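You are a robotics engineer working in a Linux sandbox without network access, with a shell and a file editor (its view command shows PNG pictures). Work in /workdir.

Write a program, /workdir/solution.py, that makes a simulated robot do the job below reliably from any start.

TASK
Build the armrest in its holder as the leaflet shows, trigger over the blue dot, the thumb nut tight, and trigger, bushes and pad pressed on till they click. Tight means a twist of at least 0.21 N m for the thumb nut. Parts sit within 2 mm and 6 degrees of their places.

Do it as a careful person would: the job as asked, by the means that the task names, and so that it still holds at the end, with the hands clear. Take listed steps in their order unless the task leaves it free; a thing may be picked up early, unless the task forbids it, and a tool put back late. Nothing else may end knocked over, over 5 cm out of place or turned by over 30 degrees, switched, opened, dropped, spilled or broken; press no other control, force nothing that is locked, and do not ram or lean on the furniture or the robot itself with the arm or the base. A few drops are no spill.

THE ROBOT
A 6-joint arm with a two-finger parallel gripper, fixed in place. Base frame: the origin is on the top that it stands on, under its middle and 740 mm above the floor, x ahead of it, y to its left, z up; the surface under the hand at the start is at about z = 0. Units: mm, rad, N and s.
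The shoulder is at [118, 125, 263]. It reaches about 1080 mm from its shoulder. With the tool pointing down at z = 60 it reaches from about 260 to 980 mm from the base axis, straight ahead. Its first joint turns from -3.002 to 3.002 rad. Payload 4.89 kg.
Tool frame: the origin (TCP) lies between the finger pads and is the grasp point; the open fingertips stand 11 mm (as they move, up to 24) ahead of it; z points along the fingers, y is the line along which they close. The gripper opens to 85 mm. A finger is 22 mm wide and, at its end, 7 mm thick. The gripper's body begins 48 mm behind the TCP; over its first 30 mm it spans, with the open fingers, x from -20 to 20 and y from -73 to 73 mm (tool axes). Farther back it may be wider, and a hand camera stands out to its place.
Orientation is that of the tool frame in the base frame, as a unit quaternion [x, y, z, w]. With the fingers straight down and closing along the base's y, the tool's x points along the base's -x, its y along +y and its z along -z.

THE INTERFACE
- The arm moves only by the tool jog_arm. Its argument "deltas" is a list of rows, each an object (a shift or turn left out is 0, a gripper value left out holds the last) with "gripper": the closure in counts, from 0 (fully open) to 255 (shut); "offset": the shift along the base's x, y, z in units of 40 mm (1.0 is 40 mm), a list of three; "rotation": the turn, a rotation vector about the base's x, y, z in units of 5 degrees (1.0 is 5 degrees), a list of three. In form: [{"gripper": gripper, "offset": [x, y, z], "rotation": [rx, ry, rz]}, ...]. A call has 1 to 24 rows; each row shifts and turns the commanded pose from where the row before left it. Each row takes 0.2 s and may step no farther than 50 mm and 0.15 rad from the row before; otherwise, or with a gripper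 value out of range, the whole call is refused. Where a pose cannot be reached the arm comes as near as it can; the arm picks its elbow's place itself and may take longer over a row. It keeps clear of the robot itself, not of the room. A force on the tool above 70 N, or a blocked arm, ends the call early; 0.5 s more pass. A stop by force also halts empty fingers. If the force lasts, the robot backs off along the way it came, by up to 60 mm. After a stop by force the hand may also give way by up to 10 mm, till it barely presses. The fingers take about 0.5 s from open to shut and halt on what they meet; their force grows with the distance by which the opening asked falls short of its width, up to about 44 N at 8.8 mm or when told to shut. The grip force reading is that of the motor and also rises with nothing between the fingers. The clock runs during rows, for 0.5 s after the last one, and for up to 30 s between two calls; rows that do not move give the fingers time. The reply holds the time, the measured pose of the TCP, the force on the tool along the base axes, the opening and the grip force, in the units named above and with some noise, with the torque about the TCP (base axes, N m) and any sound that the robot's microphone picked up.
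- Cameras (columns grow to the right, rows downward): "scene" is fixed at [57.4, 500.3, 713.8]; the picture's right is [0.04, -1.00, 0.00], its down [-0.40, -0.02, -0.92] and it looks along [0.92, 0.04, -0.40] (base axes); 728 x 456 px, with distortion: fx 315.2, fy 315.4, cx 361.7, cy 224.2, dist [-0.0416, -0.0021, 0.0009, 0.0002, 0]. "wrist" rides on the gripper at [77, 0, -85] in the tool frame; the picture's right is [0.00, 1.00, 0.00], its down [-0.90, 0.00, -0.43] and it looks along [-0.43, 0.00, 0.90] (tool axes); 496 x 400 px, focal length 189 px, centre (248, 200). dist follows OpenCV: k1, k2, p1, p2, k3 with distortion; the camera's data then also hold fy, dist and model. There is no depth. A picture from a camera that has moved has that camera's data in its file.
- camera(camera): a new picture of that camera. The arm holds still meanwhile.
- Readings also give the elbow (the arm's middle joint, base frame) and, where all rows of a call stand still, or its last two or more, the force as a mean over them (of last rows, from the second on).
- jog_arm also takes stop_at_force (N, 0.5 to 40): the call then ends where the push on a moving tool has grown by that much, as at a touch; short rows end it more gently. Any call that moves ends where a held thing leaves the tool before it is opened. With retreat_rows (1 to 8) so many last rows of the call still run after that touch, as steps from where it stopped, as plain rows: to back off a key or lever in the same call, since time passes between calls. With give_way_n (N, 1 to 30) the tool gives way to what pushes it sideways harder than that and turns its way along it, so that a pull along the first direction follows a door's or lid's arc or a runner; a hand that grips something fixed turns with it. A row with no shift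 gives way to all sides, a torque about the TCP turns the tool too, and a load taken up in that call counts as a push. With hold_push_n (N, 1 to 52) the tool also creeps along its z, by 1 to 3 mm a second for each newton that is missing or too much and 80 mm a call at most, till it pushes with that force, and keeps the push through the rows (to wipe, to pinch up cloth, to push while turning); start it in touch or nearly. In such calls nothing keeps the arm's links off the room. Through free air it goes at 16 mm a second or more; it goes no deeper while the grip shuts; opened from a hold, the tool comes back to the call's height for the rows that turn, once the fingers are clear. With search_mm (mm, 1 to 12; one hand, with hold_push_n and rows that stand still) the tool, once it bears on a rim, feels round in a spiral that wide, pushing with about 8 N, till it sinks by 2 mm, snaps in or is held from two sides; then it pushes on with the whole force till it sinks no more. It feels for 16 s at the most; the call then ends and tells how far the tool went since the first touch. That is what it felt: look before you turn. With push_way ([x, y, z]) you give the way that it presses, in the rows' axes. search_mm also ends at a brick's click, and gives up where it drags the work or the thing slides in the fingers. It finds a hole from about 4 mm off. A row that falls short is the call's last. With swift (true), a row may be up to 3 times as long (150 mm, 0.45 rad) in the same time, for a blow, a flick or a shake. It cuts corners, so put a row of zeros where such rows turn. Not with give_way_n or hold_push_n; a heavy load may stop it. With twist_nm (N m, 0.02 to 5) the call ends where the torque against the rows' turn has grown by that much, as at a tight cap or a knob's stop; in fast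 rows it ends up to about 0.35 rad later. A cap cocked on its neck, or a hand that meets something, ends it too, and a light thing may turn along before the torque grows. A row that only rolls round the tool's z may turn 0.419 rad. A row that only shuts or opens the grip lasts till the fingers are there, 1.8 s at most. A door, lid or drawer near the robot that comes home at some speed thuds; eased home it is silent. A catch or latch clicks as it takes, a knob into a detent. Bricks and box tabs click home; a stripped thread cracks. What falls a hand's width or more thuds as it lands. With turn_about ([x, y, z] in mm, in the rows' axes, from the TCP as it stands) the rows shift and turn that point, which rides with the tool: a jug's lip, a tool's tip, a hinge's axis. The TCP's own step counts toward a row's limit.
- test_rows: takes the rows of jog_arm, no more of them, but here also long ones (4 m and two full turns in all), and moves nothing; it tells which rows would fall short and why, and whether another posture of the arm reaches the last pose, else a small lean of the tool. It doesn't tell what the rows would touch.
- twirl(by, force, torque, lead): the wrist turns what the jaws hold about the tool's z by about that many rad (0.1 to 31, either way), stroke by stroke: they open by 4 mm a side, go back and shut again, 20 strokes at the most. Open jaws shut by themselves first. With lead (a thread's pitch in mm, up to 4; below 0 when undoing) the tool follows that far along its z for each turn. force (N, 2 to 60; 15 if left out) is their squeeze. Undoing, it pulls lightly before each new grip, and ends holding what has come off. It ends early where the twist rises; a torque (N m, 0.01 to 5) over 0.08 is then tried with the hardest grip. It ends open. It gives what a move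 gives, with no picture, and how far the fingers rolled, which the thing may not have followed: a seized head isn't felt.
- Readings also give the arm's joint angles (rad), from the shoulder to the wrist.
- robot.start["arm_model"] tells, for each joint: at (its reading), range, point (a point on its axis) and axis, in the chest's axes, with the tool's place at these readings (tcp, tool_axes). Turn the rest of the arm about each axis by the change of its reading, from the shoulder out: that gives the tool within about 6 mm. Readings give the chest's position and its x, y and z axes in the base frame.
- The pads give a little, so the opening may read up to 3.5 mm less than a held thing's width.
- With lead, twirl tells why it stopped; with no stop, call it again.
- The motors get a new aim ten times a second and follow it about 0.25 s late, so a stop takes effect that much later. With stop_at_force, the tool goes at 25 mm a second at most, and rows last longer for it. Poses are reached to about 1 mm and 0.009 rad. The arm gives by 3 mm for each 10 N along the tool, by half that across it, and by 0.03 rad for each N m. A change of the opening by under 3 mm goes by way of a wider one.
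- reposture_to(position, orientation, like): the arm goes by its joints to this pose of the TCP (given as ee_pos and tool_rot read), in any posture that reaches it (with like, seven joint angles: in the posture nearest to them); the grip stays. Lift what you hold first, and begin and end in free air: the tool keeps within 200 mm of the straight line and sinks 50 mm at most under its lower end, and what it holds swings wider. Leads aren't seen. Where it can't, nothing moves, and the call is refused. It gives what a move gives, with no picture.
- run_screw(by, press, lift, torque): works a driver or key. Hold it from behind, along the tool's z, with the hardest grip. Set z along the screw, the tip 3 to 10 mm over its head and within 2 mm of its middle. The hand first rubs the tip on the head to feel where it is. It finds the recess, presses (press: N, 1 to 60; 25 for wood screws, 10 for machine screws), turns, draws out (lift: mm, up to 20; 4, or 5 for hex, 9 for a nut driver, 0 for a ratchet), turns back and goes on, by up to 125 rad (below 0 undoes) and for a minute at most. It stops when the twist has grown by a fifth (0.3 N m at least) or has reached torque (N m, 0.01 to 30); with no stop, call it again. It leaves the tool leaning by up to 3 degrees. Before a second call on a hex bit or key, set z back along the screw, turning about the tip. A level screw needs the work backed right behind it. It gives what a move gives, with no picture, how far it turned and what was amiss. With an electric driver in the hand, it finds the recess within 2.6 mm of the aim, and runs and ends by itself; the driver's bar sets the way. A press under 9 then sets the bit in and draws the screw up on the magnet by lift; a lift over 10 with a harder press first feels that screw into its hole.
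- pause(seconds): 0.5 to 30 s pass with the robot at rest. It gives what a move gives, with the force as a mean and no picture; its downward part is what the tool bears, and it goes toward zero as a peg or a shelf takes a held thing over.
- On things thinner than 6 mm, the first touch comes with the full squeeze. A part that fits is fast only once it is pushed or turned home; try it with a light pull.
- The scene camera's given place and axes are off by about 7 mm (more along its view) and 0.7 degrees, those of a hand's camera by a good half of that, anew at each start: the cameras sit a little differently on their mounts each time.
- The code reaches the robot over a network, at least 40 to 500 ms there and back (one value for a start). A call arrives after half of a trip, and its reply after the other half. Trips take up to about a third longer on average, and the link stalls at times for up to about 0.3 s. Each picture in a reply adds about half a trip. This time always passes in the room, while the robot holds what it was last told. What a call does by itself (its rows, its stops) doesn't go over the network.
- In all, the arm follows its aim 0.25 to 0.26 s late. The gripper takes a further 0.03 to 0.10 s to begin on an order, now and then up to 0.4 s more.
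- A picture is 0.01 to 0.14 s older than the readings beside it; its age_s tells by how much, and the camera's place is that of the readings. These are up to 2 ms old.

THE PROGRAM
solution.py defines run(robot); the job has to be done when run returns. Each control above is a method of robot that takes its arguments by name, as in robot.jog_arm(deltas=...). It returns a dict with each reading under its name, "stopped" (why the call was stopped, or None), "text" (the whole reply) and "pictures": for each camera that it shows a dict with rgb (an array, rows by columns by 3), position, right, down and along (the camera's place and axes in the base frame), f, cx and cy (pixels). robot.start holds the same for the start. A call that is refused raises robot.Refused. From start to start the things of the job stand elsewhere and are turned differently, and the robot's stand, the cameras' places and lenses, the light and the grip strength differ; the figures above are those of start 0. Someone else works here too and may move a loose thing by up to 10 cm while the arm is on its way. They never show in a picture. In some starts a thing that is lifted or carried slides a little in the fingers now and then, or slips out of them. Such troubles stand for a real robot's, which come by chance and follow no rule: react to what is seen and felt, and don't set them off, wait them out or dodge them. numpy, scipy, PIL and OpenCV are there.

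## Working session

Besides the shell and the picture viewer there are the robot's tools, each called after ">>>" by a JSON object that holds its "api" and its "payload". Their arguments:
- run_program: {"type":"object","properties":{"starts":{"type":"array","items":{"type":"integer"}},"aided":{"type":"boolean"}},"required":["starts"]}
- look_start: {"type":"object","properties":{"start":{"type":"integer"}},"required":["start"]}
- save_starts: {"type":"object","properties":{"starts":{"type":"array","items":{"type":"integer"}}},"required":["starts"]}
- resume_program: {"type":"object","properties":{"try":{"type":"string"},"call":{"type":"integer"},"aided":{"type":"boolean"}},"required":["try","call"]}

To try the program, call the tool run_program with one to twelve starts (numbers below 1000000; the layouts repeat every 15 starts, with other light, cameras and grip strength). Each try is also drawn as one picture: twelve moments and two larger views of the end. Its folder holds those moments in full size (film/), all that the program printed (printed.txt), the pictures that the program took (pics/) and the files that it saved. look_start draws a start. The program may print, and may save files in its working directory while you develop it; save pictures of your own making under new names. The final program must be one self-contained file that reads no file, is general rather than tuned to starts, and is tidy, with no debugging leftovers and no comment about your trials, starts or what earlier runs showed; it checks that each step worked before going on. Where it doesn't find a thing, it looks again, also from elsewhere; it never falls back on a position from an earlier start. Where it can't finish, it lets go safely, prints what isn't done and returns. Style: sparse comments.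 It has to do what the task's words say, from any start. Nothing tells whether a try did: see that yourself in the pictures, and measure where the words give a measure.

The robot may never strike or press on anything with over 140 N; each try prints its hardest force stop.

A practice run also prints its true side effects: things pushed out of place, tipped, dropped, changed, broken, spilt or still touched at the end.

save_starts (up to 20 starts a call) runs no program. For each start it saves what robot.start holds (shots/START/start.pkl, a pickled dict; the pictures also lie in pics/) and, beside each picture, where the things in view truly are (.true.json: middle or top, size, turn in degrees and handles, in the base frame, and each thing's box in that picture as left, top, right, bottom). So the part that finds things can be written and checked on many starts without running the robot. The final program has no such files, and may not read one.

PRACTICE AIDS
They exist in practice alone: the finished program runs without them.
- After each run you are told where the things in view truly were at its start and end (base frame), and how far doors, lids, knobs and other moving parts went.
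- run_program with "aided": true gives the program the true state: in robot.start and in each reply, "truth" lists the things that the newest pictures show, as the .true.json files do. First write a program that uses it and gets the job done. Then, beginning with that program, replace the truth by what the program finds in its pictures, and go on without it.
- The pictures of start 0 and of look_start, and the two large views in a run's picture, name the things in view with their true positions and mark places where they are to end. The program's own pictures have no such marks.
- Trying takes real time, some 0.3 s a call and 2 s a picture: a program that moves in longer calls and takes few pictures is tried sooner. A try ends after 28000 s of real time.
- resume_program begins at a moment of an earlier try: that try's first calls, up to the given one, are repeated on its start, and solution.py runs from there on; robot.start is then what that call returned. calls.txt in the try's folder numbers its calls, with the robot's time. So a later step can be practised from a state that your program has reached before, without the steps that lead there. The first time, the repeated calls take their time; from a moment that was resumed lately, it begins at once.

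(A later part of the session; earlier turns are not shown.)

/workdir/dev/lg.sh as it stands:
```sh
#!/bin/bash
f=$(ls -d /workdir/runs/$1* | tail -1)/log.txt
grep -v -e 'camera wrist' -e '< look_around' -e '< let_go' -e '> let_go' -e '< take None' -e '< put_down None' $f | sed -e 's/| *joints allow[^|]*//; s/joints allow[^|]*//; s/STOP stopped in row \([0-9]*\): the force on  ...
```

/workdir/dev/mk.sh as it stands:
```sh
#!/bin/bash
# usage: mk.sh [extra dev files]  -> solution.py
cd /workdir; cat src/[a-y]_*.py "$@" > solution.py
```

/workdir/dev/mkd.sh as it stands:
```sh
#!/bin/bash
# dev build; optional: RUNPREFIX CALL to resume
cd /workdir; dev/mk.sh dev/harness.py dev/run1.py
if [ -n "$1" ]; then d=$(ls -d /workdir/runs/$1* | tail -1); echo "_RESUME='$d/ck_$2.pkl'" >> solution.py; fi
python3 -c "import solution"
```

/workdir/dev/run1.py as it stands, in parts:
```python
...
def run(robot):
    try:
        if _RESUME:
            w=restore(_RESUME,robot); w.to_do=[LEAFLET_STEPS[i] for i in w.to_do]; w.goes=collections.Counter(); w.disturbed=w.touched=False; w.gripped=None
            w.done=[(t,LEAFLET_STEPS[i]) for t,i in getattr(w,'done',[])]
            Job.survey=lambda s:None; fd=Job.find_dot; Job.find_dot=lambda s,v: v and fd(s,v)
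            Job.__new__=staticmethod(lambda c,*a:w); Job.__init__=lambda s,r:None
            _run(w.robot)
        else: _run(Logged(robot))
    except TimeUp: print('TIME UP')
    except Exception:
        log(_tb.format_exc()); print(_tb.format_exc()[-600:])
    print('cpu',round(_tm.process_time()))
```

```bash
cd /workdir && dev/lg.sh 029_start58 170 | awk '/checkpoint arm pad/{f=1} f' | grep -v -e '^#' -e height | head -60; grep -n -e 'left the tool' runs/029_start58/log.txt | cut -c1-150
```

```text
==== checkpoint arm pad after call 778 cpu 150
> try_step seat(arm pad,0)
> study <arm pad [497.21,435.49,0] yaw0.4>
< recognise True <arm pad [497.06,434.91,0] yaw0.2> support 0.82 cpu1
< study [2] cpu1
< plan_build Plan(c0.2 w56 pt[0,0,14] tcp[0,0,24.6] lean0/0 open74.0/74.0 goal[860.87,259.86,155.26] up[0,-0.5]+ yaw0.5) 
> take <arm pad [497.06,434.91,0] yaw0.2> Plan(c0.2 w56 pt[0,0,14] tcp[0,0,24.6] lean0/0 open74.0/74.0 goal[860.87,259.86,155.26] up[0,-0.5]+ yaw0.5) [2]
> comes_free 25.00
< comes_free True 
> insert seat(arm pad,0)
> lose <arm pad [862.01,261.15,195.33] up[0.1,-0.5]+ yaw0.8> [862,261,209.8]
< lose None 
! insert SETBACK the arm pad slipped out of the fingers
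! try_step SETBACK the arm pad slipped out of the fingers
> recover 
< recover None 
> try_step seat(arm pad,0)
> seek arm pad
< recognise True <arm pad [801.51,317.16,12] yaw25.3> support 0.66 cpu1
< seek <arm pad [801.51,317.16,12] yaw25.3> cpu3
> undone <arm pad [801.51,317.16,12] yaw25.3> seat(arm pad,0)
< undone False 
> study <arm pad [801.51,317.16,12] yaw25.3>
< recognise True <arm pad [799.87,321.29,34.18] up[7.3,-16.1]- yaw25.2> support 0.67 cpu3
< study [2] cpu4
< plan_build None 
> set_aside <arm pad [799.87,321.29,34.18] up[7.3,-16.1]- yaw25.2> [2]
< plan_aside Plan(c13.9 w56 pt[0,0,14] tcp[-11.7,0,2.3] lean47/65 open74.0/74.0 goal[496.74,403.86,102.98] up[50.6,-18.4]+ yaw-20.0) cpu3
> take <arm pad [799.87,321.29,34.18] up[7.3,-16.1]- yaw25.2> Plan(c13.9 w56 pt[0,0,14] tcp[-11.7,0,2.3] lean47/65 open74.0/74.0 goal[496.74,403.86,102.98] up[50.6,-18.4]
> comes_free 25.00
< comes_free True 
> put_down [496.74,403.86,102.98] up[50.6,-18.4]+ yaw-20.0
< check_load View held [9.88,-0.17,7.58] up[-40.8,0.2]+ yaw-0.0 nominal [9.9,0,6.7] up[-40.5,0]+ yaw0.0 support 0.61
< set_aside True cpu9
< try_step None cpu16
> try_step seat(arm pad,0)
> undone <arm pad [429.93,428.35,-0.2] yaw-20.2> seat(arm pad,0)
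< undone False 
> study <arm pad [429.93,428.35,-0.2] yaw-20.2>
< recognise False <arm pad [429.93,428.35,-0.2] yaw-20.2> support 0.00 cpu1
> lose <arm pad [429.93,428.35,-0.2] yaw-20.2> [429.9,428.4,14.3]
< lose None 
! study SETBACK the arm pad is not where it was
! try_step SETBACK the arm pad is not where it was
> recover 
< recover None 
> try_step seat(arm pad,0)
> seek arm pad
< recognise True <arm pad [438.35,285.13,29.22] up[-1.8,2.3]- yaw25.5> support 0.57 cpu1
< seek <arm pad [438.35,285.13,29.22] up[-1.8,2.3]- yaw25.5> cpu3
> undone <arm pad [438.35,285.13,29.22] up[-1.8,2.3]- yaw25.5> seat(arm pad,0)
< undone False 
> study <arm pad [438.35,285.13,29.22] up[-1.8,2.3]- yaw25.5>
< recognise True <arm pad [438.13,286.45,27.73] up[1.2,-3.5]- yaw25.6> support 0.71 cpu1
< study [2] cpu1
< plan_build None 
> set_aside <arm pad [438.13,286.45,27.73] up[1.2,-3.5]- yaw25.6> [2]
< plan_aside Plan(c14.4 w56 pt[0,0,14] tcp[-11.7,0,2.3] lean46/65 open67.0/74.0 goal[496.74,403.86,102.98] up[53.8,0]+ yaw0.0) cpu3
> take <arm pad [438.13,286.45,27.73] up[1.2,-3.5]- yaw25.6> Plan(c14.4 w56 pt[0,0,14] tcp[-11.7,0,2.3] lean46/65 open67.0/74.0 goal[496.74,403.86,102.98] up[53.8,0]+ yaw
> comes_free 25.00
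289:#148  22r d=[-563.8, 262.6, -0.1] g255  -> t295.2 p[577.6, 300.5, 135.8] F[0.8, -0.5, -0.7] w0.0 gf23.3 STOP stopped in row 15: the held thing lef
352:#177  13r d=[141.1, -251.7, 127.6] g255  -> t346.4 p[863.4, 315.7, 251.2] F[0.2, -0.2, -1.5] w0.1 gf22.9 STOP stopped in row 13: the held thing le
1410:#693  8r d=[76.7, 78.7, 166.3] g255  -> t1355.2 p[769.8, 213.5, 220.3] F[0.1, 0.2, 0.9] w0.0 gf22.6 STOP stopped in row 8: the held thing left th
1599:#794  16r d=[364.1, -174.9, 171.0] g255  -> t1507.8 p[861.5, 261.1, 220.0] F[0.4, 0.2, -0.4] w0.1 gf22.6 STOP stopped in row 16: the held thing l
```

```bash
cd /workdir && sed -i 's/        if _RESUME:/        if _RESUME and robot.start.get("clock",1)>0:/' dev/run1.py && dev/mkd.sh 029_start58 778
```

```text
(no output)
```

>>> {"api": "resume_program", "payload": {"try": "runs/029_start58", "call": 794}}

```text
start 58: the program ran to its end; ended at 1710 s after 98 calls; force stops 0; side effects: none; picture: runs/030_start58/film.png
truly, at the start (base frame, mm): armrest column middle [803.0, 78.0, 60.0], turned -130.0 degrees; armrest sleeve middle [1121.0, 136.0, 68.0], turned -78.0 degrees; ball plunger middle [547.0, 75.0, 20.0], turned 171.0 degrees; ball plunger middle [626.0, 79.0, 20.0], turned -110.0 degrees; glide ring middle [499.0, 214.0, 26.0], turned 175.0 degrees; swivel plate middle [911.0, 49.0, 9.0], turned 83.0 degrees; steel washer middle [672.0, 124.0, 25.0], turned 175.0 degrees; height trigger middle [450.0, 231.0, 22.0], turned 37.0 degrees; thumb nut middle [910.0, 212.0, 12.0], turned -33.0 degrees; pad bush middle [734.0, 180.0, 8.0], turned -121.0 degrees; pad bush middle [576.0, 263.0, 8.0], turned -104.0 degrees; soft arm pad middle [811.0, 331.0, 19.0], turned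 -178.0 degrees; small parts board middle [582.0, 127.0, 15.0], turned 175.0 degrees
truly, at the end (base frame, mm): armrest column middle [860.0, 260.0, 68.0], turned -180.0 degrees; armrest sleeve middle [884.0, 260.0, 113.0], turned -180.0 degrees; soft arm pad middle [860.0, 261.0, 170.0], turned 0.0 degrees; sleeve board middle [1122.0, 214.0, 19.0], turned -180.0 degrees; small parts board middle [577.0, 123.0, 15.0], turned 177.0 degrees; leaflet middle [860.0, -129.0, 133.0], turned 180.0 degrees
arm pad@1709 The armrest is built.
cpu 40
```

```bash
cd /workdir && dev/lg.sh 030_start58 190 | grep -v -e height | head -120
```

```text
#779 1r d=[0,0,0] g0 -> t1509.2 p[861.2,260.9,220.1] F[-0.3,-0.9,0.4] w85.2 
==== checkpoint arm pad after call 779 cpu 1
> try_step seat(arm pad,0)
> study <arm pad [497.21,435.49,0] yaw0.4>
#780 14r d=[-359.5,171.7,-114.7] g0 -> t1512.8 p[502.6,432.4,104.7] F[0,0.1,-0.1] w85.2 
#782 13r d=[17.3,-42.4,-15] g0 -> t1516.3 p[519.5,391.1,90.8] F[0.2,-0.3,-0.1] w85.2 
< search [None,0.00] 
< search [None,0.00] 
< recognise [] <arm pad [497.21,435.49,0] yaw0.4> support 0.00 cpu1
> lose <arm pad [497.21,435.49,0] yaw0.4> [497.2,435.5,14.5]
< lose None 
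! study SETBACK the arm pad is not where it was
! try_step SETBACK the arm pad is not where it was
> recover 
< recover None 
> try_step seat(arm pad,0)
> seek arm pad
#784 4r d=[0,0,134.3] g0 -> t1518.5 p[519.7,390.7,224] F[0.8,-0.3,-0.5] w85.2 
#785 5r d=[7.5,98.1,-6.4] g0 -> t1520.3 p[527.1,489.5,218.7] F[0.6,0.9,0.5] w85.2 
#787 13r d=[-86.3,-138.7,-16.7] g0 -> t1523.8 p[440.2,349.9,201.9] F[0.2,1,0.9] w85.2 
#789 21r d=[112.4,-11.4,-5.6] g0 -> t1528.8 p[552.9,339.3,196] F[0.6,0,0.7] w85.2 
< search [<arm pad [795.1,334.14,18.59] up[12.7,-23.4]+ yaw22.4>,0.91] cpu4
#791 8r d=[201.8,16.8,-89.3] g0 -> t1535.1 p[754.6,355.3,106.9] F[0.3,-0.5,0.9] w85.2 
#793 12r d=[15.3,16.1,-0.2] g0 -> t1538.3 p[769.9,371.4,106.9] F[0.1,1.1,0.5] w85.2 
< search [<arm pad [800.75,316.72,8] yaw25.2>,1.13] cpu1
< recognise [2] <arm pad [800.75,316.72,8] yaw25.2> support 0.67 cpu1
< seek <arm pad [800.75,316.72,8] yaw25.2> cpu5
> study <arm pad [800.75,316.72,8] yaw25.2>
#795 1r d=[2.4,-11.5,-9.2] g0 -> t1540.5 p[772.1,360.1,97.4] F[-0.1,-0.6,0.4] w85.2 
#797 14r d=[-15,-15.4,0.3] g0 -> t1544.2 p[757.2,345.1,97.6] F[-0.6,0.2,-0.8] w85.2 
< search [<arm pad [800.22,318.12,8.41] up[3.2,-6.2]+ yaw25.2>,1.12] cpu1
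#799 24r d=[12.1,-10.5,8.9] g0 -> t1551.6 p[770,335.2,106.4] F[0,-0.5,-0.4] w85.2 
#801 9r d=[30.4,17.3,0.1] g0 -> t1554.2 p[799.8,352.3,106.8] F[-0.3,0.3,0.5] w85.2 
< search [<arm pad [800.9,316.97,8] yaw25.3>,1.01] cpu1
< recognise [4] <arm pad [800.89,316.96,8] yaw25.3> support 0.52 cpu4
< study [4] cpu4
< plan_build None 
> set_aside <arm pad [800.89,316.96,8] yaw25.3> [4]
< plan_aside Plan(c6.1 w56 pt[0,0,14] tcp[-11.7,0,25.7] lean45/45 open67.0/74.0 goal[496.74,403.86,0.5] yaw20.0) 
> take <arm pad [800.89,316.96,8] yaw25.3> Plan(c6.1 w56 pt[0,0,14] tcp[-11.7,0,25.7] lean45/45 open67.0/74.0 goal[496.74,403.86,0.5] yaw20.0) [4]
#803 24r d=[-68,-73.6,135.6] g0 -> t1563.3 p[731.8,278.5,241.1] F[-0.2,-0.5,-0.1] w85.2 
#804 9r d=[35.4,22.8,-183.7] g0 -> t1565.7 p[765.9,300.8,56.7] F[-0.5,-0.1,0.8] w85.2 
#805 1r d=[0,0,0] g55 -> t1566.7 p[765.8,300.6,57] F[0.7,0.3,-0.3] w67.4 
! take SETBACK the arm pad has moved
! set_aside SETBACK the arm pad has moved
! try_step SETBACK the arm pad has moved
> recover 
< recover None 
> try_step seat(arm pad,0)
> study <arm pad [800.89,316.96,8] yaw25.3>
#807 1r d=[0,0,0] g0 -> t1567.9 p[765.8,300.7,57] F[0.4,-0.5,0.3] w85.2 
#808 24r d=[37.9,9.8,187.9] g0 -> t1575.9 p[804,311.6,245.6] F[0.2,-0.1,-1.3] w85.2 
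#809 6r d=[-3.4,0.6,-131.6] g0 -> t1577.7 p[800.3,311.3,114.5] F[0.1,-0.4,-0.2] w85.2 
#811 23r d=[-35.9,5.8,-8.3] g0 -> t1583.2 p[764.9,316.9,105.7] F[0,-0.2,0.1] w85.2 
< search [<arm pad [803.02,314.47,10.47] up[-5.8,12.7]+ yaw25.3>,1.14] cpu3
#813 24r d=[-36.3,-93.7,53.3] g0 -> t1593.2 p[729.4,223.8,158.9] F[0,-0.4,0.3] w85.2 
#814 13r d=[26.1,52.2,-68.5] g0 -> t1596.4 p[755.4,275.9,90.2] F[-0.5,-0.2,-0.8] w85.2 
#816 13r d=[16.3,58.8,18.9] g0 -> t1599.9 p[771.9,335.5,110.4] F[-0.2,-0.1,0.3] w85.2 
< search [<arm pad [799.7,321.73,33.41] up[9.4,-20.6]- yaw-154.9>,0.96] cpu5
< recognise [4] <arm pad [799.76,321.6,33.32] up[9.1,-20.1]- yaw25.1> support 0.67 cpu13
< study [4] cpu13
< plan_build None 
> set_aside <arm pad [799.76,321.6,33.32] up[9.1,-20.1]- yaw25.1> [4]
< plan_aside Plan(c15.8 w56 pt[0,0,14] tcp[16,0,-2] lean49/65 open74.0/74.0 goal[496.74,403.86,102.98] up[-26.9,46.6]+ yaw-60.0) cpu3
> take <arm pad [799.76,321.6,33.32] up[9.1,-20.1]- yaw25.1> Plan(c15.8 w56 pt[0,0,14] tcp[16,0,-2] lean49/65 open74.0/74.0 goal[496.74,403.86,102.98] up[-26.9,46.6]+ yaw-60.0) [4]
#818 24r d=[-31.6,-4,30] g0 -> t1614.4 p[739.9,330.5,139.9] F[0.4,-0.9,-0.5] w85.2 
#819 5r d=[17.7,-17.7,-82.1] g0 -> t1616.0 p[758.6,312.8,57.8] F[0.2,-0.3,0.5] w85.2 
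#820 1r d=[0,0,0] g33 -> t1617.0 p[758.7,312.6,57.7] F[-0.1,0.4,0.2] w74.2 
#822 2r d=[2.9,1.2,-2.8] g33 -> t1618.2 p[760.6,313.7,54.8] F[-0.2,0.1,0.5] w74.2 
#823 6r d=[22.1,1.5,-18.3] g33 {'saf': 6} -> t1620.0 p[782.7,316.1,36.8] F[0.5,-0.1,-1.2] w74.2 
#824 2r d=[1.5,-0.8,-1.6] g33 -> t1621.0 p[784.4,314.7,34.7] F[-1,-1.2,0.9] w74.2 
#825 1r d=[-0.1,0.3,0.2] g33 -> t1621.8 p[784.6,314.6,35.1] F[-0.6,0.4,-0.3] w74.2 
#826 1r d=[-0.1,0.3,0] g33 -> t1622.6 p[784.2,316,34.8] F[-0.3,0,0.1] w74.2 
#827 1r d=[0,0,0] g255 -> t1624.2 p[784.1,315.9,35.1] F[1.3,-0.2,0.1] w56.1 gf28.0 
#828 2r d=[0,0,0] g255 -> t1625.2 p[784.1,316,35.1] F[1,-0.3,-0.2] w56.1 gf27.8 
> comes_free 25.00
#829 4r d=[0,0,25] g255 {'saf': 20} -> t1626.8 p[783.4,315.3,59] F[0.2,0.6,-1] w56.1 gf27.6 
< comes_free True 
> draw_in 
< draw_in None 
> put_down [496.74,403.86,102.98] up[-26.9,46.6]+ yaw-60.0
#830 24r d=[-283.8,82.5,153.2] g255 -> t1638.7 p[501.1,398.1,213.2] F[0.5,0.2,-1.6] w56.1 gf27.9 
#831 12r d=[0,0,-70] g255 -> t1641.7 p[500.5,398.8,142.2] F[0.7,0.5,-1.7] w56.1 gf27.2 
< check_load View held [-9.33,-0.06,12.06] up[40.5,0.3]+ yaw-0.0 nominal [-9.9,0,12.7] up[40.5,0]+ yaw0.0 support 0.56
#833 2r d=[-0.9,-0.8,-13.5] g255 -> t1643.0 p[498.8,398.5,129.1] F[-0.9,0.9,-1.5] w56.1 gf27.4 
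#834 5r d=[0,0,-15] g255 {'saf': 4} -> t1644.7 p[499.2,397.7,117.8] F[0.7,0.1,0.5] w56.1 gf27.6 STOPF5| 
#835 1r d=[0,0,0] g33 -> t1645.7 p[499.2,397.7,117.7] F[0.5,0,0.5] w75.0 
#836 1r d=[0,0,0] g0 -> t1646.7 p[499.2,397.6,117.6] F[0,0.4,0.6] w85.2 
#837 16r d=[65.5,-112.6,61.5] g0 -> t1650.5 p[564,284.3,179.8] F[0.6,0.2,-0.3] w85.2 
< set_aside True cpu10
< try_step None cpu23
> try_step seat(arm pad,0)
> study <arm pad [531.74,341.93,-0.03] yaw-60.2>
#838 12r d=[-29.9,52.6,-74.5] g0 -> t1653.8 p[534.1,336.3,105.3] F[-0.4,0.5,-0.7] w85.2 
#840 12r d=[-5.6,-45.4,-15.6] g0 -> t1657.1 p[529.2,291.9,89.4] F[0.2,-0.2,0.2] w85.2 
< search [<arm pad [536.63,334.75,6.03] up[2.8,5.1]+ yaw121.4>,1.25] cpu1
#842 23r d=[-6.2,-17,-3] g0 -> t1663.4 p[523.1,274.4,86.8] F[1.1,-0.4,0.1] w85.2 
#844 23r d=[31.5,92.8,17.3] g0 -> t1668.8 p[554,367.5,103.6] F[-0.2,-0.1,0.7] w85.2 
< search [<arm pad [537.09,335.08,5.87] up[0.1,3.4]+ yaw121.3>,1.26] cpu1
< recognise [4] <arm pad [537.09,335.08,5.87] up[0.1,3.4]+ yaw121.3> support 0.85 cpu3
< study [4] cpu3
< plan_build Plan(c0.5 w56 pt[0,0,14] tcp[0,0,24.6] lean3/0 open74.0/74.0 goal[860.87,259.86,155.26] up[0,-0.5]+ yaw0.5) 
> take <arm pad [537.09,335.08,5.87] up[0.1,3.4]+ yaw121.3> Plan(c0.5 w56 pt[0,0,14] tcp[0,0,24.6] lean3/0 open74.0/74.0 goal[860.87,259.86,155.26] up[0,-0.5]+ yaw0.5) [4]
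#846 10r d=[-17.5,-28.7,-38.1] g0 -> t1673.2 p[536.6,338.6,66.7] F[0.2,0.7,0.2] w85.2 
#847 1r d=[0,0,0] g33 -> t1674.2 p[536.6,338.6,65.9] F[0.3,0.3,0.2] w74.2 
#849 2r d=[-0.1,0,-5.4] g33 -> t1675.4 p[536.6,338.6,60] F[-0.8,-0.4,0.1] w74.2 
#850 6r d=[-0.1,-1.7,-27.5] g33 {'saf': 6} -> t1677.2 p[536.8,336.4,33.5] F[-0.2,-0.4,0.3] w74.2 
#851 2r d=[-0.3,0.4,-2.9] g33 -> t1678.2 p[536.8,337,30.3] F[0.7,-1,-0.1] w74.2 
#852 1r d=[-0.2,-0.1,0.1] g33 -> t1679.0 p[536.6,337.2,30.5] F[1,-1.1,0] w74.2 
#853 1r d=[0,-0.1,0] g33 -> t1679.8 p[536.7,337,30.4] F[1,0.4,0.3] w74.2 
#854 1r d=[0,0,0] g255 -> t1681.3 p[536.5,337.1,30.3] F[0.8,1.1,-0.2] w55.8 gf28.3 
#855 2r d=[0,0,0] g255 -> t1682.3 p[536.4,337.1,30.3] F[-1.3,2.1,2.7] w55.8 gf27.1 
> comes_free 25.00
#856 4r d=[0,0,25] g255 {'saf': 20} -> t1683.9 p[536.3,337.8,54.8] F[-0.7,-0.2,-2.7] w55.8 gf28.1 
< comes_free True 
> draw_in 
< draw_in None 
> insert seat(arm pad,0)
#857 14r d=[323.8,-78,165.8] g255 -> t1687.5 p[859,258.2,219.8] F[-0.7,0.7,-1.5] w55.8 gf27.6 
< check_load View held [0.31,-0.02,24.13] up[-0.3,0]- yaw-179.8 nominal [0,0,24.6] up[0,0]- yaw180.0 support 0.80
```

View /workdir/runs/030_start58/film.png

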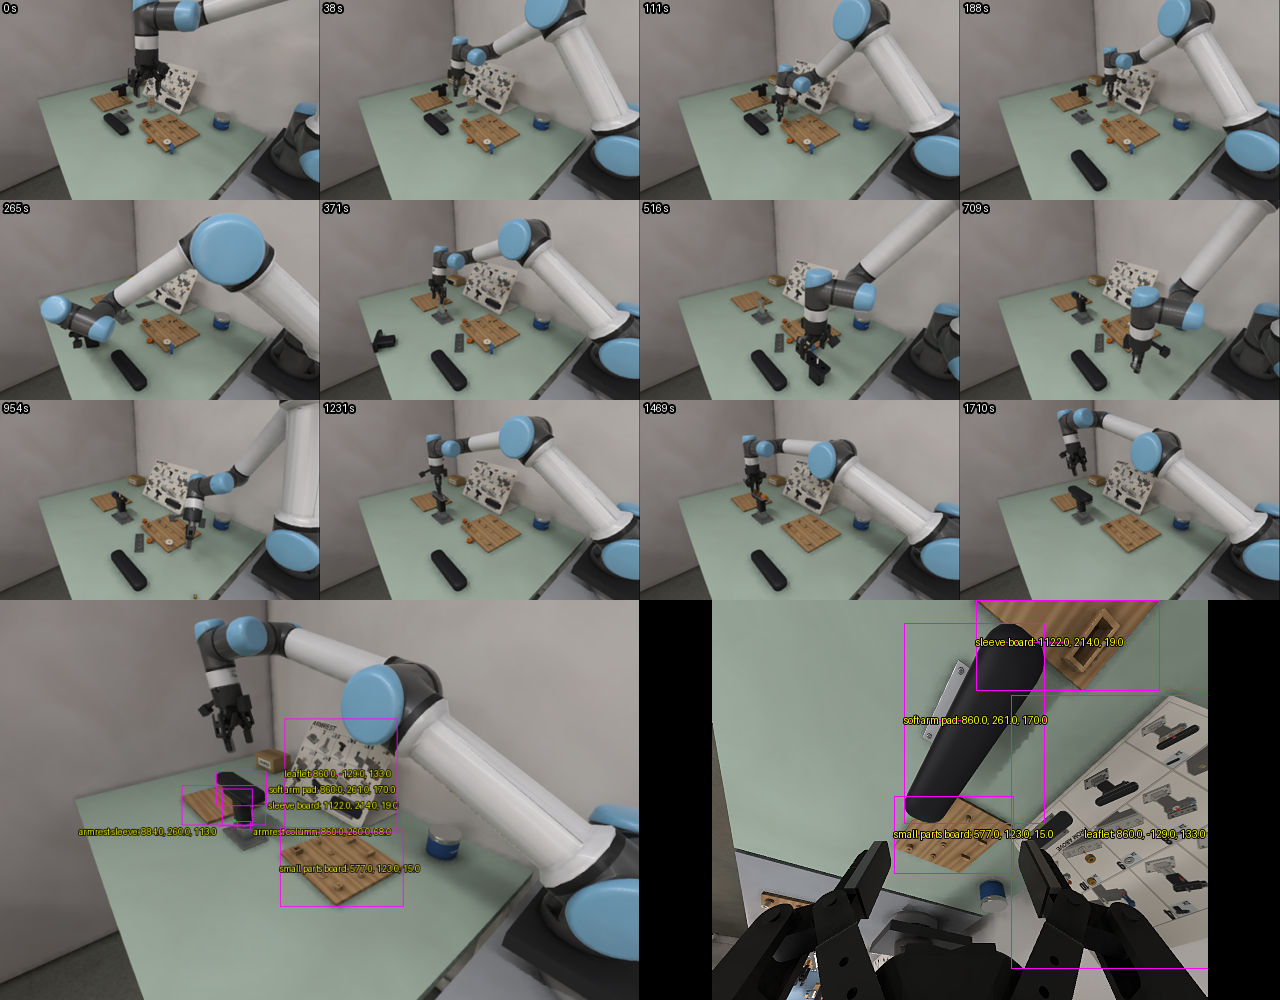

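```bash
cd /workdir && dev/mkd.sh && rm -rf src_031 && cp -r src src_031
```

```text
(no output)
```

>>> {"api": "run_program", "payload": {"starts": [61,63,64,65,66,67,68,69,70,75]}}

```text
start 61: the program ran to its end; ended at 1043 s after 486 calls; force stops 0; side effects: none; picture: runs/031_start61/film.png
truly, at the start (base frame, mm): armrest column middle [865.0, -39.0, 60.0], turned 6.0 degrees; armrest sleeve middle [1067.0, 175.0, 56.0], turned 171.0 degrees; ball plunger middle [691.0, -123.0, 8.0], turned -6.0 degrees; ball plunger middle [462.0, 156.0, 8.0], turned -121.0 degrees; glide ring middle [480.0, 95.0, 26.0], turned -180.0 degrees; swivel plate middle [394.0, 15.0, 16.0], turned 154.0 degrees; steel washer middle [660.0, 20.0, 25.0], turned -180.0 degrees; height trigger middle [720.0, 35.0, 8.0], turned 80.0 degrees; thumb nut middle [573.0, 150.0, 6.0], turned -124.0 degrees; pad bush middle [497.0, -91.0, 20.0], turned -38.0 degrees; pad bush middle [720.0, -72.0, 8.0], turned 115.0 degrees; soft arm pad middle [1080.0, -23.0, 27.0], turned -61.0 degrees; small parts board middle [570.0, 15.0, 15.0], turned -180.0 degrees
truly, at the end (base frame, mm): armrest column middle [810.0, 110.0, 68.0], turned 1.0 degrees; armrest sleeve middle [834.0, 111.0, 113.0], turned -179.0 degrees; swivel plate middle [810.0, 110.0, 157.0], turned -180.0 degrees; soft arm pad middle [810.0, 110.0, 170.0], turned 0.0 degrees; sleeve board middle [1008.0, 21.0, 19.0], turned -179.0 degrees; small parts board middle [570.0, 15.0, 15.0], turned -180.0 degrees; leaflet middle [824.0, -258.0, 133.0], turned -179.0 degrees
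column@209 sleeve@301 trigger@398 ball plunger@453 ball plunger@504 glide ring@554 swivel plate@617 washer@665 thumb nut@867 pad bush@924 pad bush@984 arm pad@1042 The armrest is built.
cpu 80

start 63: the program ran to its end; ended at 1344 s after 586 calls; force stops 0; side effects: none; picture: runs/031_start63/film.png
truly, at the start (base frame, mm): armrest column middle [770.0, 138.0, 72.0], turned 152.0 degrees; armrest sleeve middle [930.0, 196.0, 68.0], turned 66.0 degrees; ball plunger middle [547.0, 99.0, 16.0], turned 140.0 degrees; ball plunger middle [491.0, 96.0, 16.0], turned 115.0 degrees; glide ring middle [329.0, -139.0, 26.0], turned -140.0 degrees; swivel plate middle [586.0, 56.0, 9.0], turned -141.0 degrees; steel washer middle [515.0, -81.0, 25.0], turned -140.0 degrees; height trigger middle [574.0, 259.0, 22.0], turned -82.0 degrees; thumb nut middle [563.0, -145.0, 18.0], turned 145.0 degrees; pad bush middle [394.0, -269.0, 20.0], turned 29.0 degrees; pad bush middle [213.0, -125.0, 8.0], turned 49.0 degrees; soft arm pad middle [709.0, 329.0, 23.0], turned 170.0 degrees
truly, at the end (base frame, mm): armrest column middle [530.0, 120.0, 68.0], turned -135.0 degrees; armrest sleeve middle [546.0, 137.0, 113.0], turned -135.0 degrees; soft arm pad middle [530.0, 119.0, 170.0], turned -135.0 degrees; sleeve board middle [834.0, 234.0, 19.0], turned -124.0 degrees; small parts board middle [449.0, -143.0, 15.0], turned -140.0 degrees
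column@420 sleeve@489 trigger@562 ball plunger@613 ball plunger@667 glide ring@719 swivel plate@776 washer@861 thumb nut@1116 pad bush@1222 pad bush@1281 arm pad@1340 The armrest is built.
cpu 161

start 64: the program ran to its end; ended at 974 s after 532 calls; force stops 0; side effects: none; picture: runs/031_start64/film.png
truly, at the start (base frame, mm): armrest column middle [821.0, -634.0, 60.0], turned -104.0 degrees; armrest sleeve middle [681.0, -458.0, 56.0], turned -2.0 degrees; ball plunger middle [361.0, -244.0, 8.0], turned 72.0 degrees; glide ring middle [528.0, -72.0, 26.0], turned 139.0 degrees; swivel plate middle [648.0, -77.0, 15.0], turned -61.0 degrees; steel washer middle [615.0, -247.0, 25.0], turned 139.0 degrees; height trigger middle [464.0, -184.0, 34.0], turned -172.0 degrees; thumb nut middle [856.0, -390.0, 6.0], turned 85.0 degrees; pad bush middle [557.0, -511.0, 8.0], turned 120.0 degrees; pad bush middle [548.0, -171.0, 20.0], turned 129.0 degrees; soft arm pad middle [1012.0, -412.0, 23.0], turned 69.0 degrees; small parts board middle [543.0, -191.0, 15.0], turned 139.0 degrees
truly, at the end (base frame, mm): armrest sleeve middle [774.0, -405.0, 113.0], turned 135.0 degrees; soft arm pad middle [758.0, -389.0, 170.0], turned 135.0 degrees; sleeve board middle [962.0, -571.0, 19.0], turned 143.0 degrees; small parts board middle [543.0, -191.0, 15.0], turned 139.0 degrees; leaflet middle [430.0, -588.0, 133.0], turned 133.0 degrees
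column@295 sleeve@341 trigger@398 ball plunger@439 ball plunger@481 glide ring@522 swivel plate@582 washer@619 thumb nut@811 pad bush@860 pad bush@908 arm pad@973 The armrest is built.
cpu 86

start 65: the program ran to its end; ended at 1233 s after 620 calls; force stops 0; side effects: none; picture: runs/031_start65/film.png
truly, at the start (base frame, mm): armrest column middle [480.0, -241.0, 60.0], turned 35.0 degrees; armrest sleeve middle [441.0, -20.0, 68.0], turned 59.0 degrees; ball plunger middle [395.0, -742.0, 20.0], turned 135.0 degrees; ball plunger middle [422.0, -311.0, 8.0], turned 88.0 degrees; glide ring middle [292.0, -727.0, 26.0], turned -85.0 degrees; swivel plate middle [445.0, -492.0, 20.0], turned 95.0 degrees; steel washer middle [351.0, -541.0, 25.0], turned -85.0 degrees; height trigger middle [541.0, -622.0, 22.0], turned 144.0 degrees; thumb nut middle [331.0, -343.0, 14.0], turned 43.0 degrees; pad bush middle [473.0, -723.0, 20.0], turned 173.0 degrees; pad bush middle [202.0, -500.0, 8.0], turned 123.0 degrees; soft arm pad middle [270.0, -184.0, 27.0], turned 103.0 degrees; sleeve board middle [363.0, -100.0, 19.0], turned -90.0 degrees; leaflet middle [662.0, -314.0, 133.0], turned -92.0 degrees; small parts board middle [364.0, -630.0, 15.0], turned -85.0 degrees
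truly, at the end (base frame, mm): armrest sleeve middle [291.0, -317.0, 113.0], turned -90.0 degrees; soft arm pad middle [290.0, -340.0, 170.0], turned 90.0 degrees; small parts board middle [364.0, -630.0, 15.0], turned -85.0 degrees; sleeve board middle [363.0, -100.0, 19.0], turned -90.0 degrees
column@288 sleeve@361 trigger@415 ball plunger@478 ball plunger@525 glide ring@571 swivel plate@623 washer@666 thumb nut@1078 pad bush@1128 pad bush@1179 arm pad@1232 The armrest is built.
cpu 109

start 66: the program ran to its end; ended at 1083 s after 488 calls; force stops 0; side effects: none; picture: runs/031_start66/film.png
truly, at the start (base frame, mm): armrest column middle [967.0, 56.0, 11.0], turned 17.0 degrees; armrest sleeve middle [1065.0, 170.0, 68.0], turned 148.0 degrees; ball plunger middle [714.0, -19.0, 8.0], turned 103.0 degrees; ball plunger middle [772.0, 290.0, 8.0], turned 159.0 degrees; glide ring middle [473.0, 157.0, 26.0], turned 174.0 degrees; swivel plate middle [677.0, 225.0, 16.0], turned -88.0 degrees; steel washer middle [645.0, 65.0, 25.0], turned 174.0 degrees; height trigger middle [459.0, 250.0, 22.0], turned 10.0 degrees; thumb nut middle [828.0, 2.0, 6.0], turned 13.0 degrees; pad bush middle [807.0, 133.0, 8.0], turned -29.0 degrees; pad bush middle [527.0, 54.0, 20.0], turned -119.0 degrees; soft arm pad middle [1012.0, 414.0, 23.0], turned 66.0 degrees; grease tin middle [370.0, -180.0, 36.0], turned 180.0 degrees; leaflet middle [823.0, -181.0, 133.0], turned 179.0 degrees; small parts board middle [555.0, 69.0, 15.0], turned 174.0 degrees
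truly, at the end (base frame, mm): armrest column middle [810.0, 210.0, 68.0], turned -180.0 degrees; armrest sleeve middle [833.0, 211.0, 113.0], turned -180.0 degrees; soft arm pad middle [810.0, 210.0, 170.0], turned 0.0 degrees; sleeve board middle [1039.0, 264.0, 19.0], turned -168.0 degrees; small parts board middle [555.0, 69.0, 15.0], turned 174.0 degrees; leaflet middle [823.0, -181.0, 133.0], turned 179.0 degrees
column@280 sleeve@342 trigger@402 ball plunger@456 ball plunger@532 glide ring@583 swivel plate@653 washer@704 thumb nut@903 pad bush@961 pad bush@1023 arm pad@1081 The armrest is built.
cpu 74

start 67: the program ran to its end; ended at 1072 s after 502 calls; force stops 0; side effects: none; picture: runs/031_start67/film.png
truly, at the start (base frame, mm): armrest column middle [819.0, -277.0, 72.0], turned -148.0 degrees; armrest sleeve middle [703.0, -420.0, 56.0], turned 156.0 degrees; ball plunger middle [217.0, -379.0, 20.0], turned -62.0 degrees; ball plunger middle [530.0, -364.0, 8.0], turned 13.0 degrees; glide ring middle [170.0, -260.0, 26.0], turned -180.0 degrees; swivel plate middle [428.0, -398.0, 9.0], turned 108.0 degrees; steel washer middle [350.0, -335.0, 25.0], turned -180.0 degrees; height trigger middle [398.0, -197.0, 22.0], turned 15.0 degrees; thumb nut middle [594.0, -312.0, 6.0], turned 109.0 degrees; pad bush middle [418.0, -256.0, 8.0], turned 164.0 degrees; pad bush middle [314.0, -227.0, 20.0], turned 57.0 degrees; soft arm pad middle [818.0, -118.0, 23.0], turned 46.0 degrees; small parts board middle [260.0, -340.0, 15.0], turned -180.0 degrees; leaflet middle [386.0, -597.0, 133.0], turned -178.0 degrees; grease tin middle [70.0, -630.0, 36.0], turned 180.0 degrees
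truly, at the end (base frame, mm): armrest column middle [510.0, -240.0, 68.0], turned -180.0 degrees; armrest sleeve middle [534.0, -240.0, 113.0], turned -180.0 degrees; swivel plate middle [511.0, -239.0, 157.0], turned 179.0 degrees; soft arm pad middle [511.0, -239.0, 170.0], turned 0.0 degrees; sleeve board middle [809.0, -265.0, 19.0], turned -177.0 degrees; small parts board middle [260.0, -340.0, 15.0], turned -180.0 degrees
column@275 sleeve@330 trigger@386 ball plunger@455 ball plunger@504 glide ring@557 swivel plate@607 washer@656 thumb nut@892 pad bush@949 pad bush@1006 arm pad@1070 The armrest is built.
cpu 90

start 68: the program ran to its end; ended at 999 s after 514 calls; force stops 0; side effects: none; picture: runs/031_start68/film.png
truly, at the start (base frame, mm): armrest column middle [842.0, 360.0, 72.0], turned 50.0 degrees; armrest sleeve middle [880.0, 251.0, 68.0], turned -145.0 degrees; ball plunger middle [364.0, -259.0, 8.0], turned 115.0 degrees; ball plunger middle [587.0, -155.0, 8.0], turned 115.0 degrees; glide ring middle [323.0, -153.0, 26.0], turned -130.0 degrees; swivel plate middle [650.0, 19.0, 9.0], turned -61.0 degrees; steel washer middle [495.0, -63.0, 25.0], turned -130.0 degrees; height trigger middle [277.0, -33.0, 22.0], turned 30.0 degrees; thumb nut middle [406.0, 92.0, 6.0], turned -102.0 degrees; pad bush middle [363.0, -121.0, 23.0], turned -119.0 degrees; pad bush middle [411.0, -283.0, 16.0], turned -7.0 degrees; soft arm pad middle [672.0, 366.0, 21.0], turned 51.0 degrees; leaflet middle [799.0, -150.0, 133.0], turned -133.0 degrees; small parts board middle [442.0, -135.0, 15.0], turned -130.0 degrees; grease tin middle [495.0, -467.0, 36.0], turned -135.0 degrees
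truly, at the end (base frame, mm): armrest column middle [530.0, 120.0, 68.0], turned 45.0 degrees; armrest sleeve middle [547.0, 137.0, 113.0], turned -135.0 degrees; swivel plate middle [531.0, 120.0, 157.0], turned 45.0 degrees; height trigger middle [587.0, 177.0, 131.0], turned 45.0 degrees; soft arm pad middle [531.0, 120.0, 170.0], turned 45.0 degrees; sleeve board middle [773.0, 264.0, 19.0], turned -122.0 degrees; small parts board middle [442.0, -135.0, 15.0], turned -130.0 degrees; leaflet middle [799.0, -150.0, 133.0], turned -133.0 degrees
column@171 sleeve@226 trigger@314 ball plunger@360 ball plunger@463 glide ring@510 swivel plate@556 washer@598 thumb nut@801 pad bush@870 pad bush@939 arm pad@998 The armrest is built.
cpu 93

start 69: the program ran to its end; ended at 937 s after 486 calls; force stops 0; side effects: none; picture: runs/031_start69/film.png
truly, at the start (base frame, mm): armrest column middle [856.0, -43.0, 60.0], turned -119.0 degrees; armrest sleeve middle [1052.0, -147.0, 68.0], turned 137.0 degrees; ball plunger middle [643.0, 117.0, 20.0], turned -17.0 degrees; ball plunger middle [712.0, -19.0, 8.0], turned 14.0 degrees; glide ring middle [473.0, 124.0, 26.0], turned 167.0 degrees; swivel plate middle [437.0, -58.0, 21.0], turned 137.0 degrees; steel washer middle [632.0, 11.0, 25.0], turned 167.0 degrees; height trigger middle [769.0, -22.0, 22.0], turned 165.0 degrees; thumb nut middle [556.0, -24.0, 18.0], turned 69.0 degrees; pad bush middle [862.0, 18.0, 16.0], turned -151.0 degrees; pad bush middle [630.0, -193.0, 8.0], turned -133.0 degrees; soft arm pad middle [1035.0, 149.0, 15.0], turned -166.0 degrees; small parts board middle [543.0, 26.0, 15.0], turned 167.0 degrees
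truly, at the end (base frame, mm): armrest column middle [810.0, 60.0, 68.0], turned -179.0 degrees; armrest sleeve middle [834.0, 60.0, 113.0], turned -179.0 degrees; swivel plate middle [810.0, 59.0, 157.0], turned 180.0 degrees; soft arm pad middle [810.0, 59.0, 170.0], turned 180.0 degrees; small parts board middle [543.0, 26.0, 15.0], turned 167.0 degrees; sleeve board middle [1044.0, -84.0, 19.0], turned -172.0 degrees; leaflet middle [810.0, -329.0, 133.0], turned 180.0 degrees
column@243 sleeve@301 trigger@351 ball plunger@404 ball plunger@449 glide ring@494 swivel plate@539 washer@581 thumb nut@775 pad bush@832 pad bush@881 arm pad@935 The armrest is built.
cpu 77

start 70: the program ran to its end; ended at 1487 s after 753 calls; force stops 0; side effects: none; picture: runs/031_start70/film.png
truly, at the start (base frame, mm): armrest column middle [1088.0, 96.0, 72.0], turned 7.0 degrees; armrest sleeve middle [856.0, 142.0, 56.0], turned 4.0 degrees; ball plunger middle [725.0, -125.0, 8.0], turned -13.0 degrees; glide ring middle [468.0, 7.0, 26.0], turned -177.0 degrees; swivel plate middle [877.0, -75.0, 9.0], turned -96.0 degrees; steel washer middle [652.0, -58.0, 25.0], turned -177.0 degrees; height trigger middle [430.0, -78.0, 22.0], turned 170.0 degrees; thumb nut middle [754.0, 7.0, 11.0], turned -96.0 degrees; pad bush middle [394.0, -23.0, 8.0], turned 165.0 degrees; pad bush middle [621.0, 115.0, 8.0], turned -154.0 degrees; soft arm pad middle [1031.0, 225.0, 24.0], turned 101.0 degrees; small parts board middle [563.0, -68.0, 15.0], turned -177.0 degrees
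truly, at the end (base frame, mm): armrest column middle [810.0, 60.0, 68.0], turned -1.0 degrees; armrest sleeve middle [834.0, 60.0, 113.0], turned 179.0 degrees; swivel plate middle [810.0, 60.0, 157.0], turned 180.0 degrees; soft arm pad middle [810.0, 60.0, 170.0], turned 180.0 degrees; small parts board middle [563.0, -68.0, 15.0], turned -177.0 degrees; sleeve board middle [1084.0, 92.0, 19.0], turned -170.0 degrees; leaflet middle [785.0, -325.0, 133.0], turned 177.0 degrees
column@338 sleeve@691 trigger@746 ball plunger@810 ball plunger@874 glide ring@916 swivel plate@1014 washer@1055 thumb nut@1330 pad bush@1375 pad bush@1426 arm pad@1486 The armrest is built.
cpu 170

start 75: the program ran to its end; ended at 1254 s after 553 calls; force stops 0; side effects: none; picture: runs/031_start75/film.png
truly, at the start (base frame, mm): armrest column middle [901.0, -75.0, 60.0], turned 26.0 degrees; armrest sleeve middle [1112.0, 74.0, 68.0], turned -68.0 degrees; ball plunger middle [732.0, 157.0, 8.0], turned 80.0 degrees; ball plunger middle [724.0, 32.0, 20.0], turned -9.0 degrees; glide ring middle [504.0, 111.0, 26.0], turned -176.0 degrees; swivel plate middle [722.0, -80.0, 17.0], turned -176.0 degrees; steel washer middle [689.0, 49.0, 25.0], turned -176.0 degrees; height trigger middle [603.0, 164.0, 22.0], turned -91.0 degrees; thumb nut middle [731.0, 216.0, 13.0], turned -147.0 degrees; pad bush middle [498.0, -84.0, 20.0], turned -13.0 degrees; pad bush middle [687.0, 221.0, 8.0], turned 150.0 degrees; soft arm pad middle [909.0, 195.0, 24.0], turned -75.0 degrees; small parts board middle [600.0, 38.0, 15.0], turned -176.0 degrees; grease tin middle [370.0, -230.0, 36.0], turned 180.0 degrees
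truly, at the end (base frame, mm): armrest column middle [810.0, 160.0, 68.0], turned 0.0 degrees; armrest sleeve middle [833.0, 160.0, 113.0], turned -180.0 degrees; ball plunger middle [781.0, 160.0, 143.0], turned -5.0 degrees; glide ring middle [809.0, 160.0, 146.0], turned -177.0 degrees; swivel plate middle [621.0, -96.0, 9.0], turned -175.0 degrees; steel washer middle [688.0, 52.0, 25.0], turned -175.0 degrees; height trigger middle [889.0, 160.0, 132.0], turned -180.0 degrees; thumb nut middle [731.0, 216.0, 13.0], turned -147.0 degrees; pad bush middle [499.0, -83.0, 20.0], turned -13.0 degrees; pad bush middle [687.0, 221.0, 8.0], turned 150.0 degrees; soft arm pad middle [285.0, 379.0, 15.0], turned 180.0 degrees; leaflet middle [788.0, -231.0, 133.0], turned -180.0 degrees; small parts board middle [599.0, 40.0, 15.0], turned -175.0 degrees; grease tin middle [370.0, -230.0, 36.0], turned 180.0 degrees
column@538 sleeve@632 trigger@688 ball plunger@818 ball plunger@1042 glide ring@1088 Stopped: the hand cannot get at the swivel plate. Not built in: swivel plate, washer, thumb nut, pad bush, pad bush, arm pad
cpu 290
```

```bash
cd /workdir && for d in runs/031_start*; do echo "== $d"; grep -e 'twirl' -e 'heard' $d/log.txt | sed -e 's/.*\(twirl\).*t\([0-9.]*\) p\(\[[^]]*\]\).*STOP/\1 t\2 \3/; s/^#\([0-9]*\).* -> t\([0-9.]*\) p\(\[[^]]*\]\).*heard:/t\2 \3 heard:/' | cut -c1-150 | tr '\n' ';' | cut -c1-1100; echo; grep -c 'left the tool' $d/log.txt; grep -e 'SETBACK' $d/log.txt | grep try_step | sed 's/.*SETBACK//' | sort | uniq -c | tr '\n' ';'; echo; done
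```

```text
== runs/031_start61
t382.2 [889.6, 109.8, 170.0] heard: snap;#370 twirl  {'by': 18, 'force': 15, 'torque': 0.3, 'lead': 1.25} -> t767.3 p[809.2, 110.0, 187.7] F[-0.4, 0.3, -0.1] w40.8 gf0.1  | mean force: [0.03,;#371 twirl  {'by': 18, 'force': 15, 'torque': 0.3, 'lead': 1.25} -> t835.0 p[810.0, 110.3, 183.7] F[-0.3, 0.1, 0.7] w40.8 gf0.1  | mean force: [0.22, ;twirl t857.8 [810.3, 110.6, 183.4] the twist at the wrist rose to the torque asked for | mean force: [-0.08, 0.12, 0.05] | fingers rolled: 1.518 | str;t906.8 [759.0, 109.8, 182.6] heard: snap;t966.5 [860.0, 110.5, 181.6] heard: snap;t1024.2 [832.4, 110.6, 179.6] heard: snap;

0

== runs/031_start63
t547.5 [587.6, 177.0, 167.9] heard: snap;#424 twirl  {'by': 18, 'force': 15, 'torque': 0.3, 'lead': 1.25} -> t980.9 p[533.6, 119.6, 189.5] F[-0.9, -0.2, -0.2] w40.5 gf0.0  | mean force: [0.04;#425 twirl  {'by': 18, 'force': 15, 'torque': 0.3, 'lead': 1.25} -> t1049.7 p[533.4, 118.0, 190.5] F[-0.1, -0.9, -0.6] w40.5 gf0.0  | mean force: [-0.;twirl t1051.8 [532.7, 118.0, 194.1] the grip shut on nothing | mean force: [0.2, -0.9, 1.37] | fingers rolled: 0.0 | strokes: 0 | stopped: the grip sh;twirl t1106.7 [530.7, 120.6, 182.9] the twist at the wrist rose to the torque asked for | mean force: [0.16, 0.03, -0.01] | fingers rolled: 1.885 | st;t1206.5 [496.2, 82.6, 181.9] heard: snap;t1264.1 [566.9, 153.8, 182.0] heard: snap;t1323.2 [530.4, 118.8, 180.4] heard: snap;

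0

== runs/031_start64
t383.4 [815.6, -447.7, 170.2] heard: snap;#406 twirl  {'by': 18, 'force': 15, 'torque': 0.3, 'lead': 1.25} -> t712.2 p[757.4, -390.7, 188.0] F[0.3, -0.1, 0.4] w41.6 gf0.1  | mean force: [0.02,;#407 twirl  {'by': 18, 'force': 15, 'torque': 0.3, 'lead': 1.25} -> t778.6 p[757.9, -391.7, 187.2] F[-0.1, 0.4, -0.2] w41.8 gf0.0  | mean force: [-0.0;twirl t802.9 [758.4, -391.0, 186.9] the twist at the wrist rose to the torque asked for | mean force: [-0.05, -0.06, -0.05] | fingers rolled: 2.374 | ;t846.0 [726.9, -356.3, 184.2] heard: snap;t893.7 [794.4, -425.3, 181.1] heard: snap;t959.1 [757.5, -389.2, 179.8] heard: snap;

0

== runs/031_start65
t398.8 [291.2, -260.3, 169.5] heard: snap;#505 twirl  {'by': 18, 'force': 15, 'torque': 0.3, 'lead': 1.25} -> t978.0 p[289.0, -339.5, 187.1] F[0.1, 0.5, -1.0] w41.0 gf0.2  | mean force: [-0.01;#506 twirl  {'by': 18, 'force': 15, 'torque': 0.3, 'lead': 1.25} -> t1037.5 p[289.4, -337.7, 184.1] F[-0.7, -0.5, 0.1] w40.9 gf0.1  | mean force: [-0.;twirl t1070.2 [289.6, -337.8, 183.8] the twist at the wrist rose to the torque asked for | mean force: [0.06, -0.18, -0.05] | fingers rolled: 3.752 | ;t1114.1 [290.6, -390.9, 182.1] heard: snap;t1164.3 [290.5, -290.4, 183.1] heard: snap;t1218.0 [290.8, -339.7, 179.6] heard: snap;

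1
      1  the thumb nut does not catch;      1  the thumb nut slipped out of the fingers;
== runs/031_start66
t383.8 [891.4, 210.9, 168.9] heard: snap;#372 twirl  {'by': 18, 'force': 15, 'torque': 0.3, 'lead': 1.25} -> t801.7 p[811.1, 209.9, 186.9] F[0.9, -0.4, 0.8] w41.9 gf0.1  | mean force: [-0.11,;#373 twirl  {'by': 18, 'force': 15, 'torque': 0.3, 'lead': 1.25} -> t871.5 p[809.6, 209.9, 184.6] F[0.5, 0.6, 0.0] w40.8 gf0.2  | mean force: [0.17, -;twirl t893.6 [809.9, 209.9, 184.7] the twist at the wrist rose to the torque asked for | mean force: [0.19, 0.01, -0.01] | fingers rolled: 2.007 | str;t944.6 [755.2, 206.5, 182.0] heard: snap;t1005.6 [862.3, 211.3, 181.5] heard: snap;t1063.4 [809.5, 210.3, 179.5] heard: snap;

0

== runs/031_start67
t370.7 [590.7, -241.9, 167.8] heard: snap;#382 twirl  {'by': 18, 'force': 15, 'torque': 0.3, 'lead': 1.25} -> t790.5 p[509.8, -239.3, 186.4] F[0.4, -0.4, -0.4] w42.3 gf0.1  | mean force: [0.27;#383 twirl  {'by': 18, 'force': 15, 'torque': 0.3, 'lead': 1.25} -> t849.5 p[509.9, -238.7, 183.6] F[-0.2, 0.1, -0.1] w42.3 gf0.0  | mean force: [-0.0;twirl t882.9 [510.7, -238.8, 183.5] the twist at the wrist rose to the torque asked for | mean force: [0.11, 0.07, -0.01] | fingers rolled: 4.451 | st;t933.2 [459.7, -240.1, 180.2] heard: snap;t989.8 [561.2, -240.1, 182.4] heard: snap;t1054.6 [510.8, -241.4, 180.3] heard: snap;

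0
      1  the fingers met something on the way to the thumb nut;
== runs/031_start68
t299.6 [588.0, 177.5, 167.7] heard: snap;t306.5 [588.7, 177.9, 167.0] heard: pop;t391.3 [525.2, -43.0, 230.3] heard: thud;#382 twirl  {'by': 18, 'force': 15, 'torque': 0.3, 'lead': 1.25} -> t701.8 p[533.6, 117.3, 189.1] F[-1.0, 0.5, 0.3] w41.9 gf0.1  | mean force: [0.08, ;#383 twirl  {'by': 18, 'force': 15, 'torque': 0.3, 'lead': 1.25} -> t770.2 p[533.0, 117.6, 187.2] F[-0.1, 0.7, 0.1] w40.8 gf0.0  | mean force: [0.03, ;twirl t792.9 [532.8, 118.4, 186.8] the twist at the wrist rose to the torque asked for | mean force: [0.24, 0.28, 0.06] | fingers rolled: 2.112 | stro;t856.7 [497.5, 82.7, 182.4] heard: snap;t924.3 [564.2, 154.9, 181.0] heard: snap;t983.4 [531.2, 118.9, 179.8] heard: snap;

1
      1  the ball plunger slipped out of the fingers;
== runs/031_start69
t336.1 [890.8, 52.9, 169.4] heard: snap;#368 twirl  {'by': 18, 'force': 15, 'torque': 0.3, 'lead': 1.25} -> t675.1 p[810.2, 60.4, 189.3] F[-0.1, 0.0, 0.1] w41.5 gf0.1  | mean force: [0.26, 0;#369 twirl  {'by': 18, 'force': 15, 'torque': 0.3, 'lead': 1.25} -> t743.1 p[809.7, 60.2, 186.9] F[0.3, 0.2, -0.2] w41.5 gf0.1  | mean force: [-0.19, ;twirl t766.1 [809.7, 60.2, 186.7] the twist at the wrist rose to the torque asked for | mean force: [-0.01, -0.16, 0.11] | fingers rolled: 1.99 | stro;t817.0 [760.3, 58.5, 182.8] heard: snap;t865.7 [860.1, 59.5, 183.0] heard: snap;t919.2 [807.2, 58.8, 179.6] heard: snap;

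0

== runs/031_start70
t405.4 [835.0, 56.9, 246.9] heard: thud;t732.7 [892.7, 57.6, 168.8] heard: snap;t945.1 [846.7, -3.8, 219.7] heard: thud;#609 twirl  {'by': 18, 'force': 15, 'torque': 0.3, 'lead': 1.25} -> t1176.6 p[810.2, 59.1, 193.7] F[0.7, 0.5, -0.6] w41.4 gf0.0  | mean force: [-0.05,;twirl t1215.2 [810.6, 59.8, 196.5] the grip shut on nothing | mean force: [-0.23, 0.28, 1.19] | fingers rolled: 6.807 | strokes: 3 | stopped: the grip;twirl t1321.7 [810.4, 59.9, 182.5] the twist at the wrist rose to the torque asked for | mean force: [-0.02, 0.25, -0.02] | fingers rolled: 16.214 | s;t1360.5 [759.3, 60.3, 182.0] heard: snap;t1410.5 [859.9, 58.6, 182.0] heard: snap;t1471.1 [807.1, 60.0, 179.8] heard: snap;

3
      1  the fingers met something on the way to the sleeve;      2  the sleeve slipped out of the fingers;      1  the swivel plate slipped out of the fingers;
== runs/031_start75
t673.7 [891.3, 159.3, 167.7] heard: snap;t889.0 [740.1, 253.9, 232.8] heard: thud;

2
      1  the arm pad slipped out of the fingers;      1  the ball plunger slipped out of the fingers;      8  the hand cannot get at the swivel plate;
```

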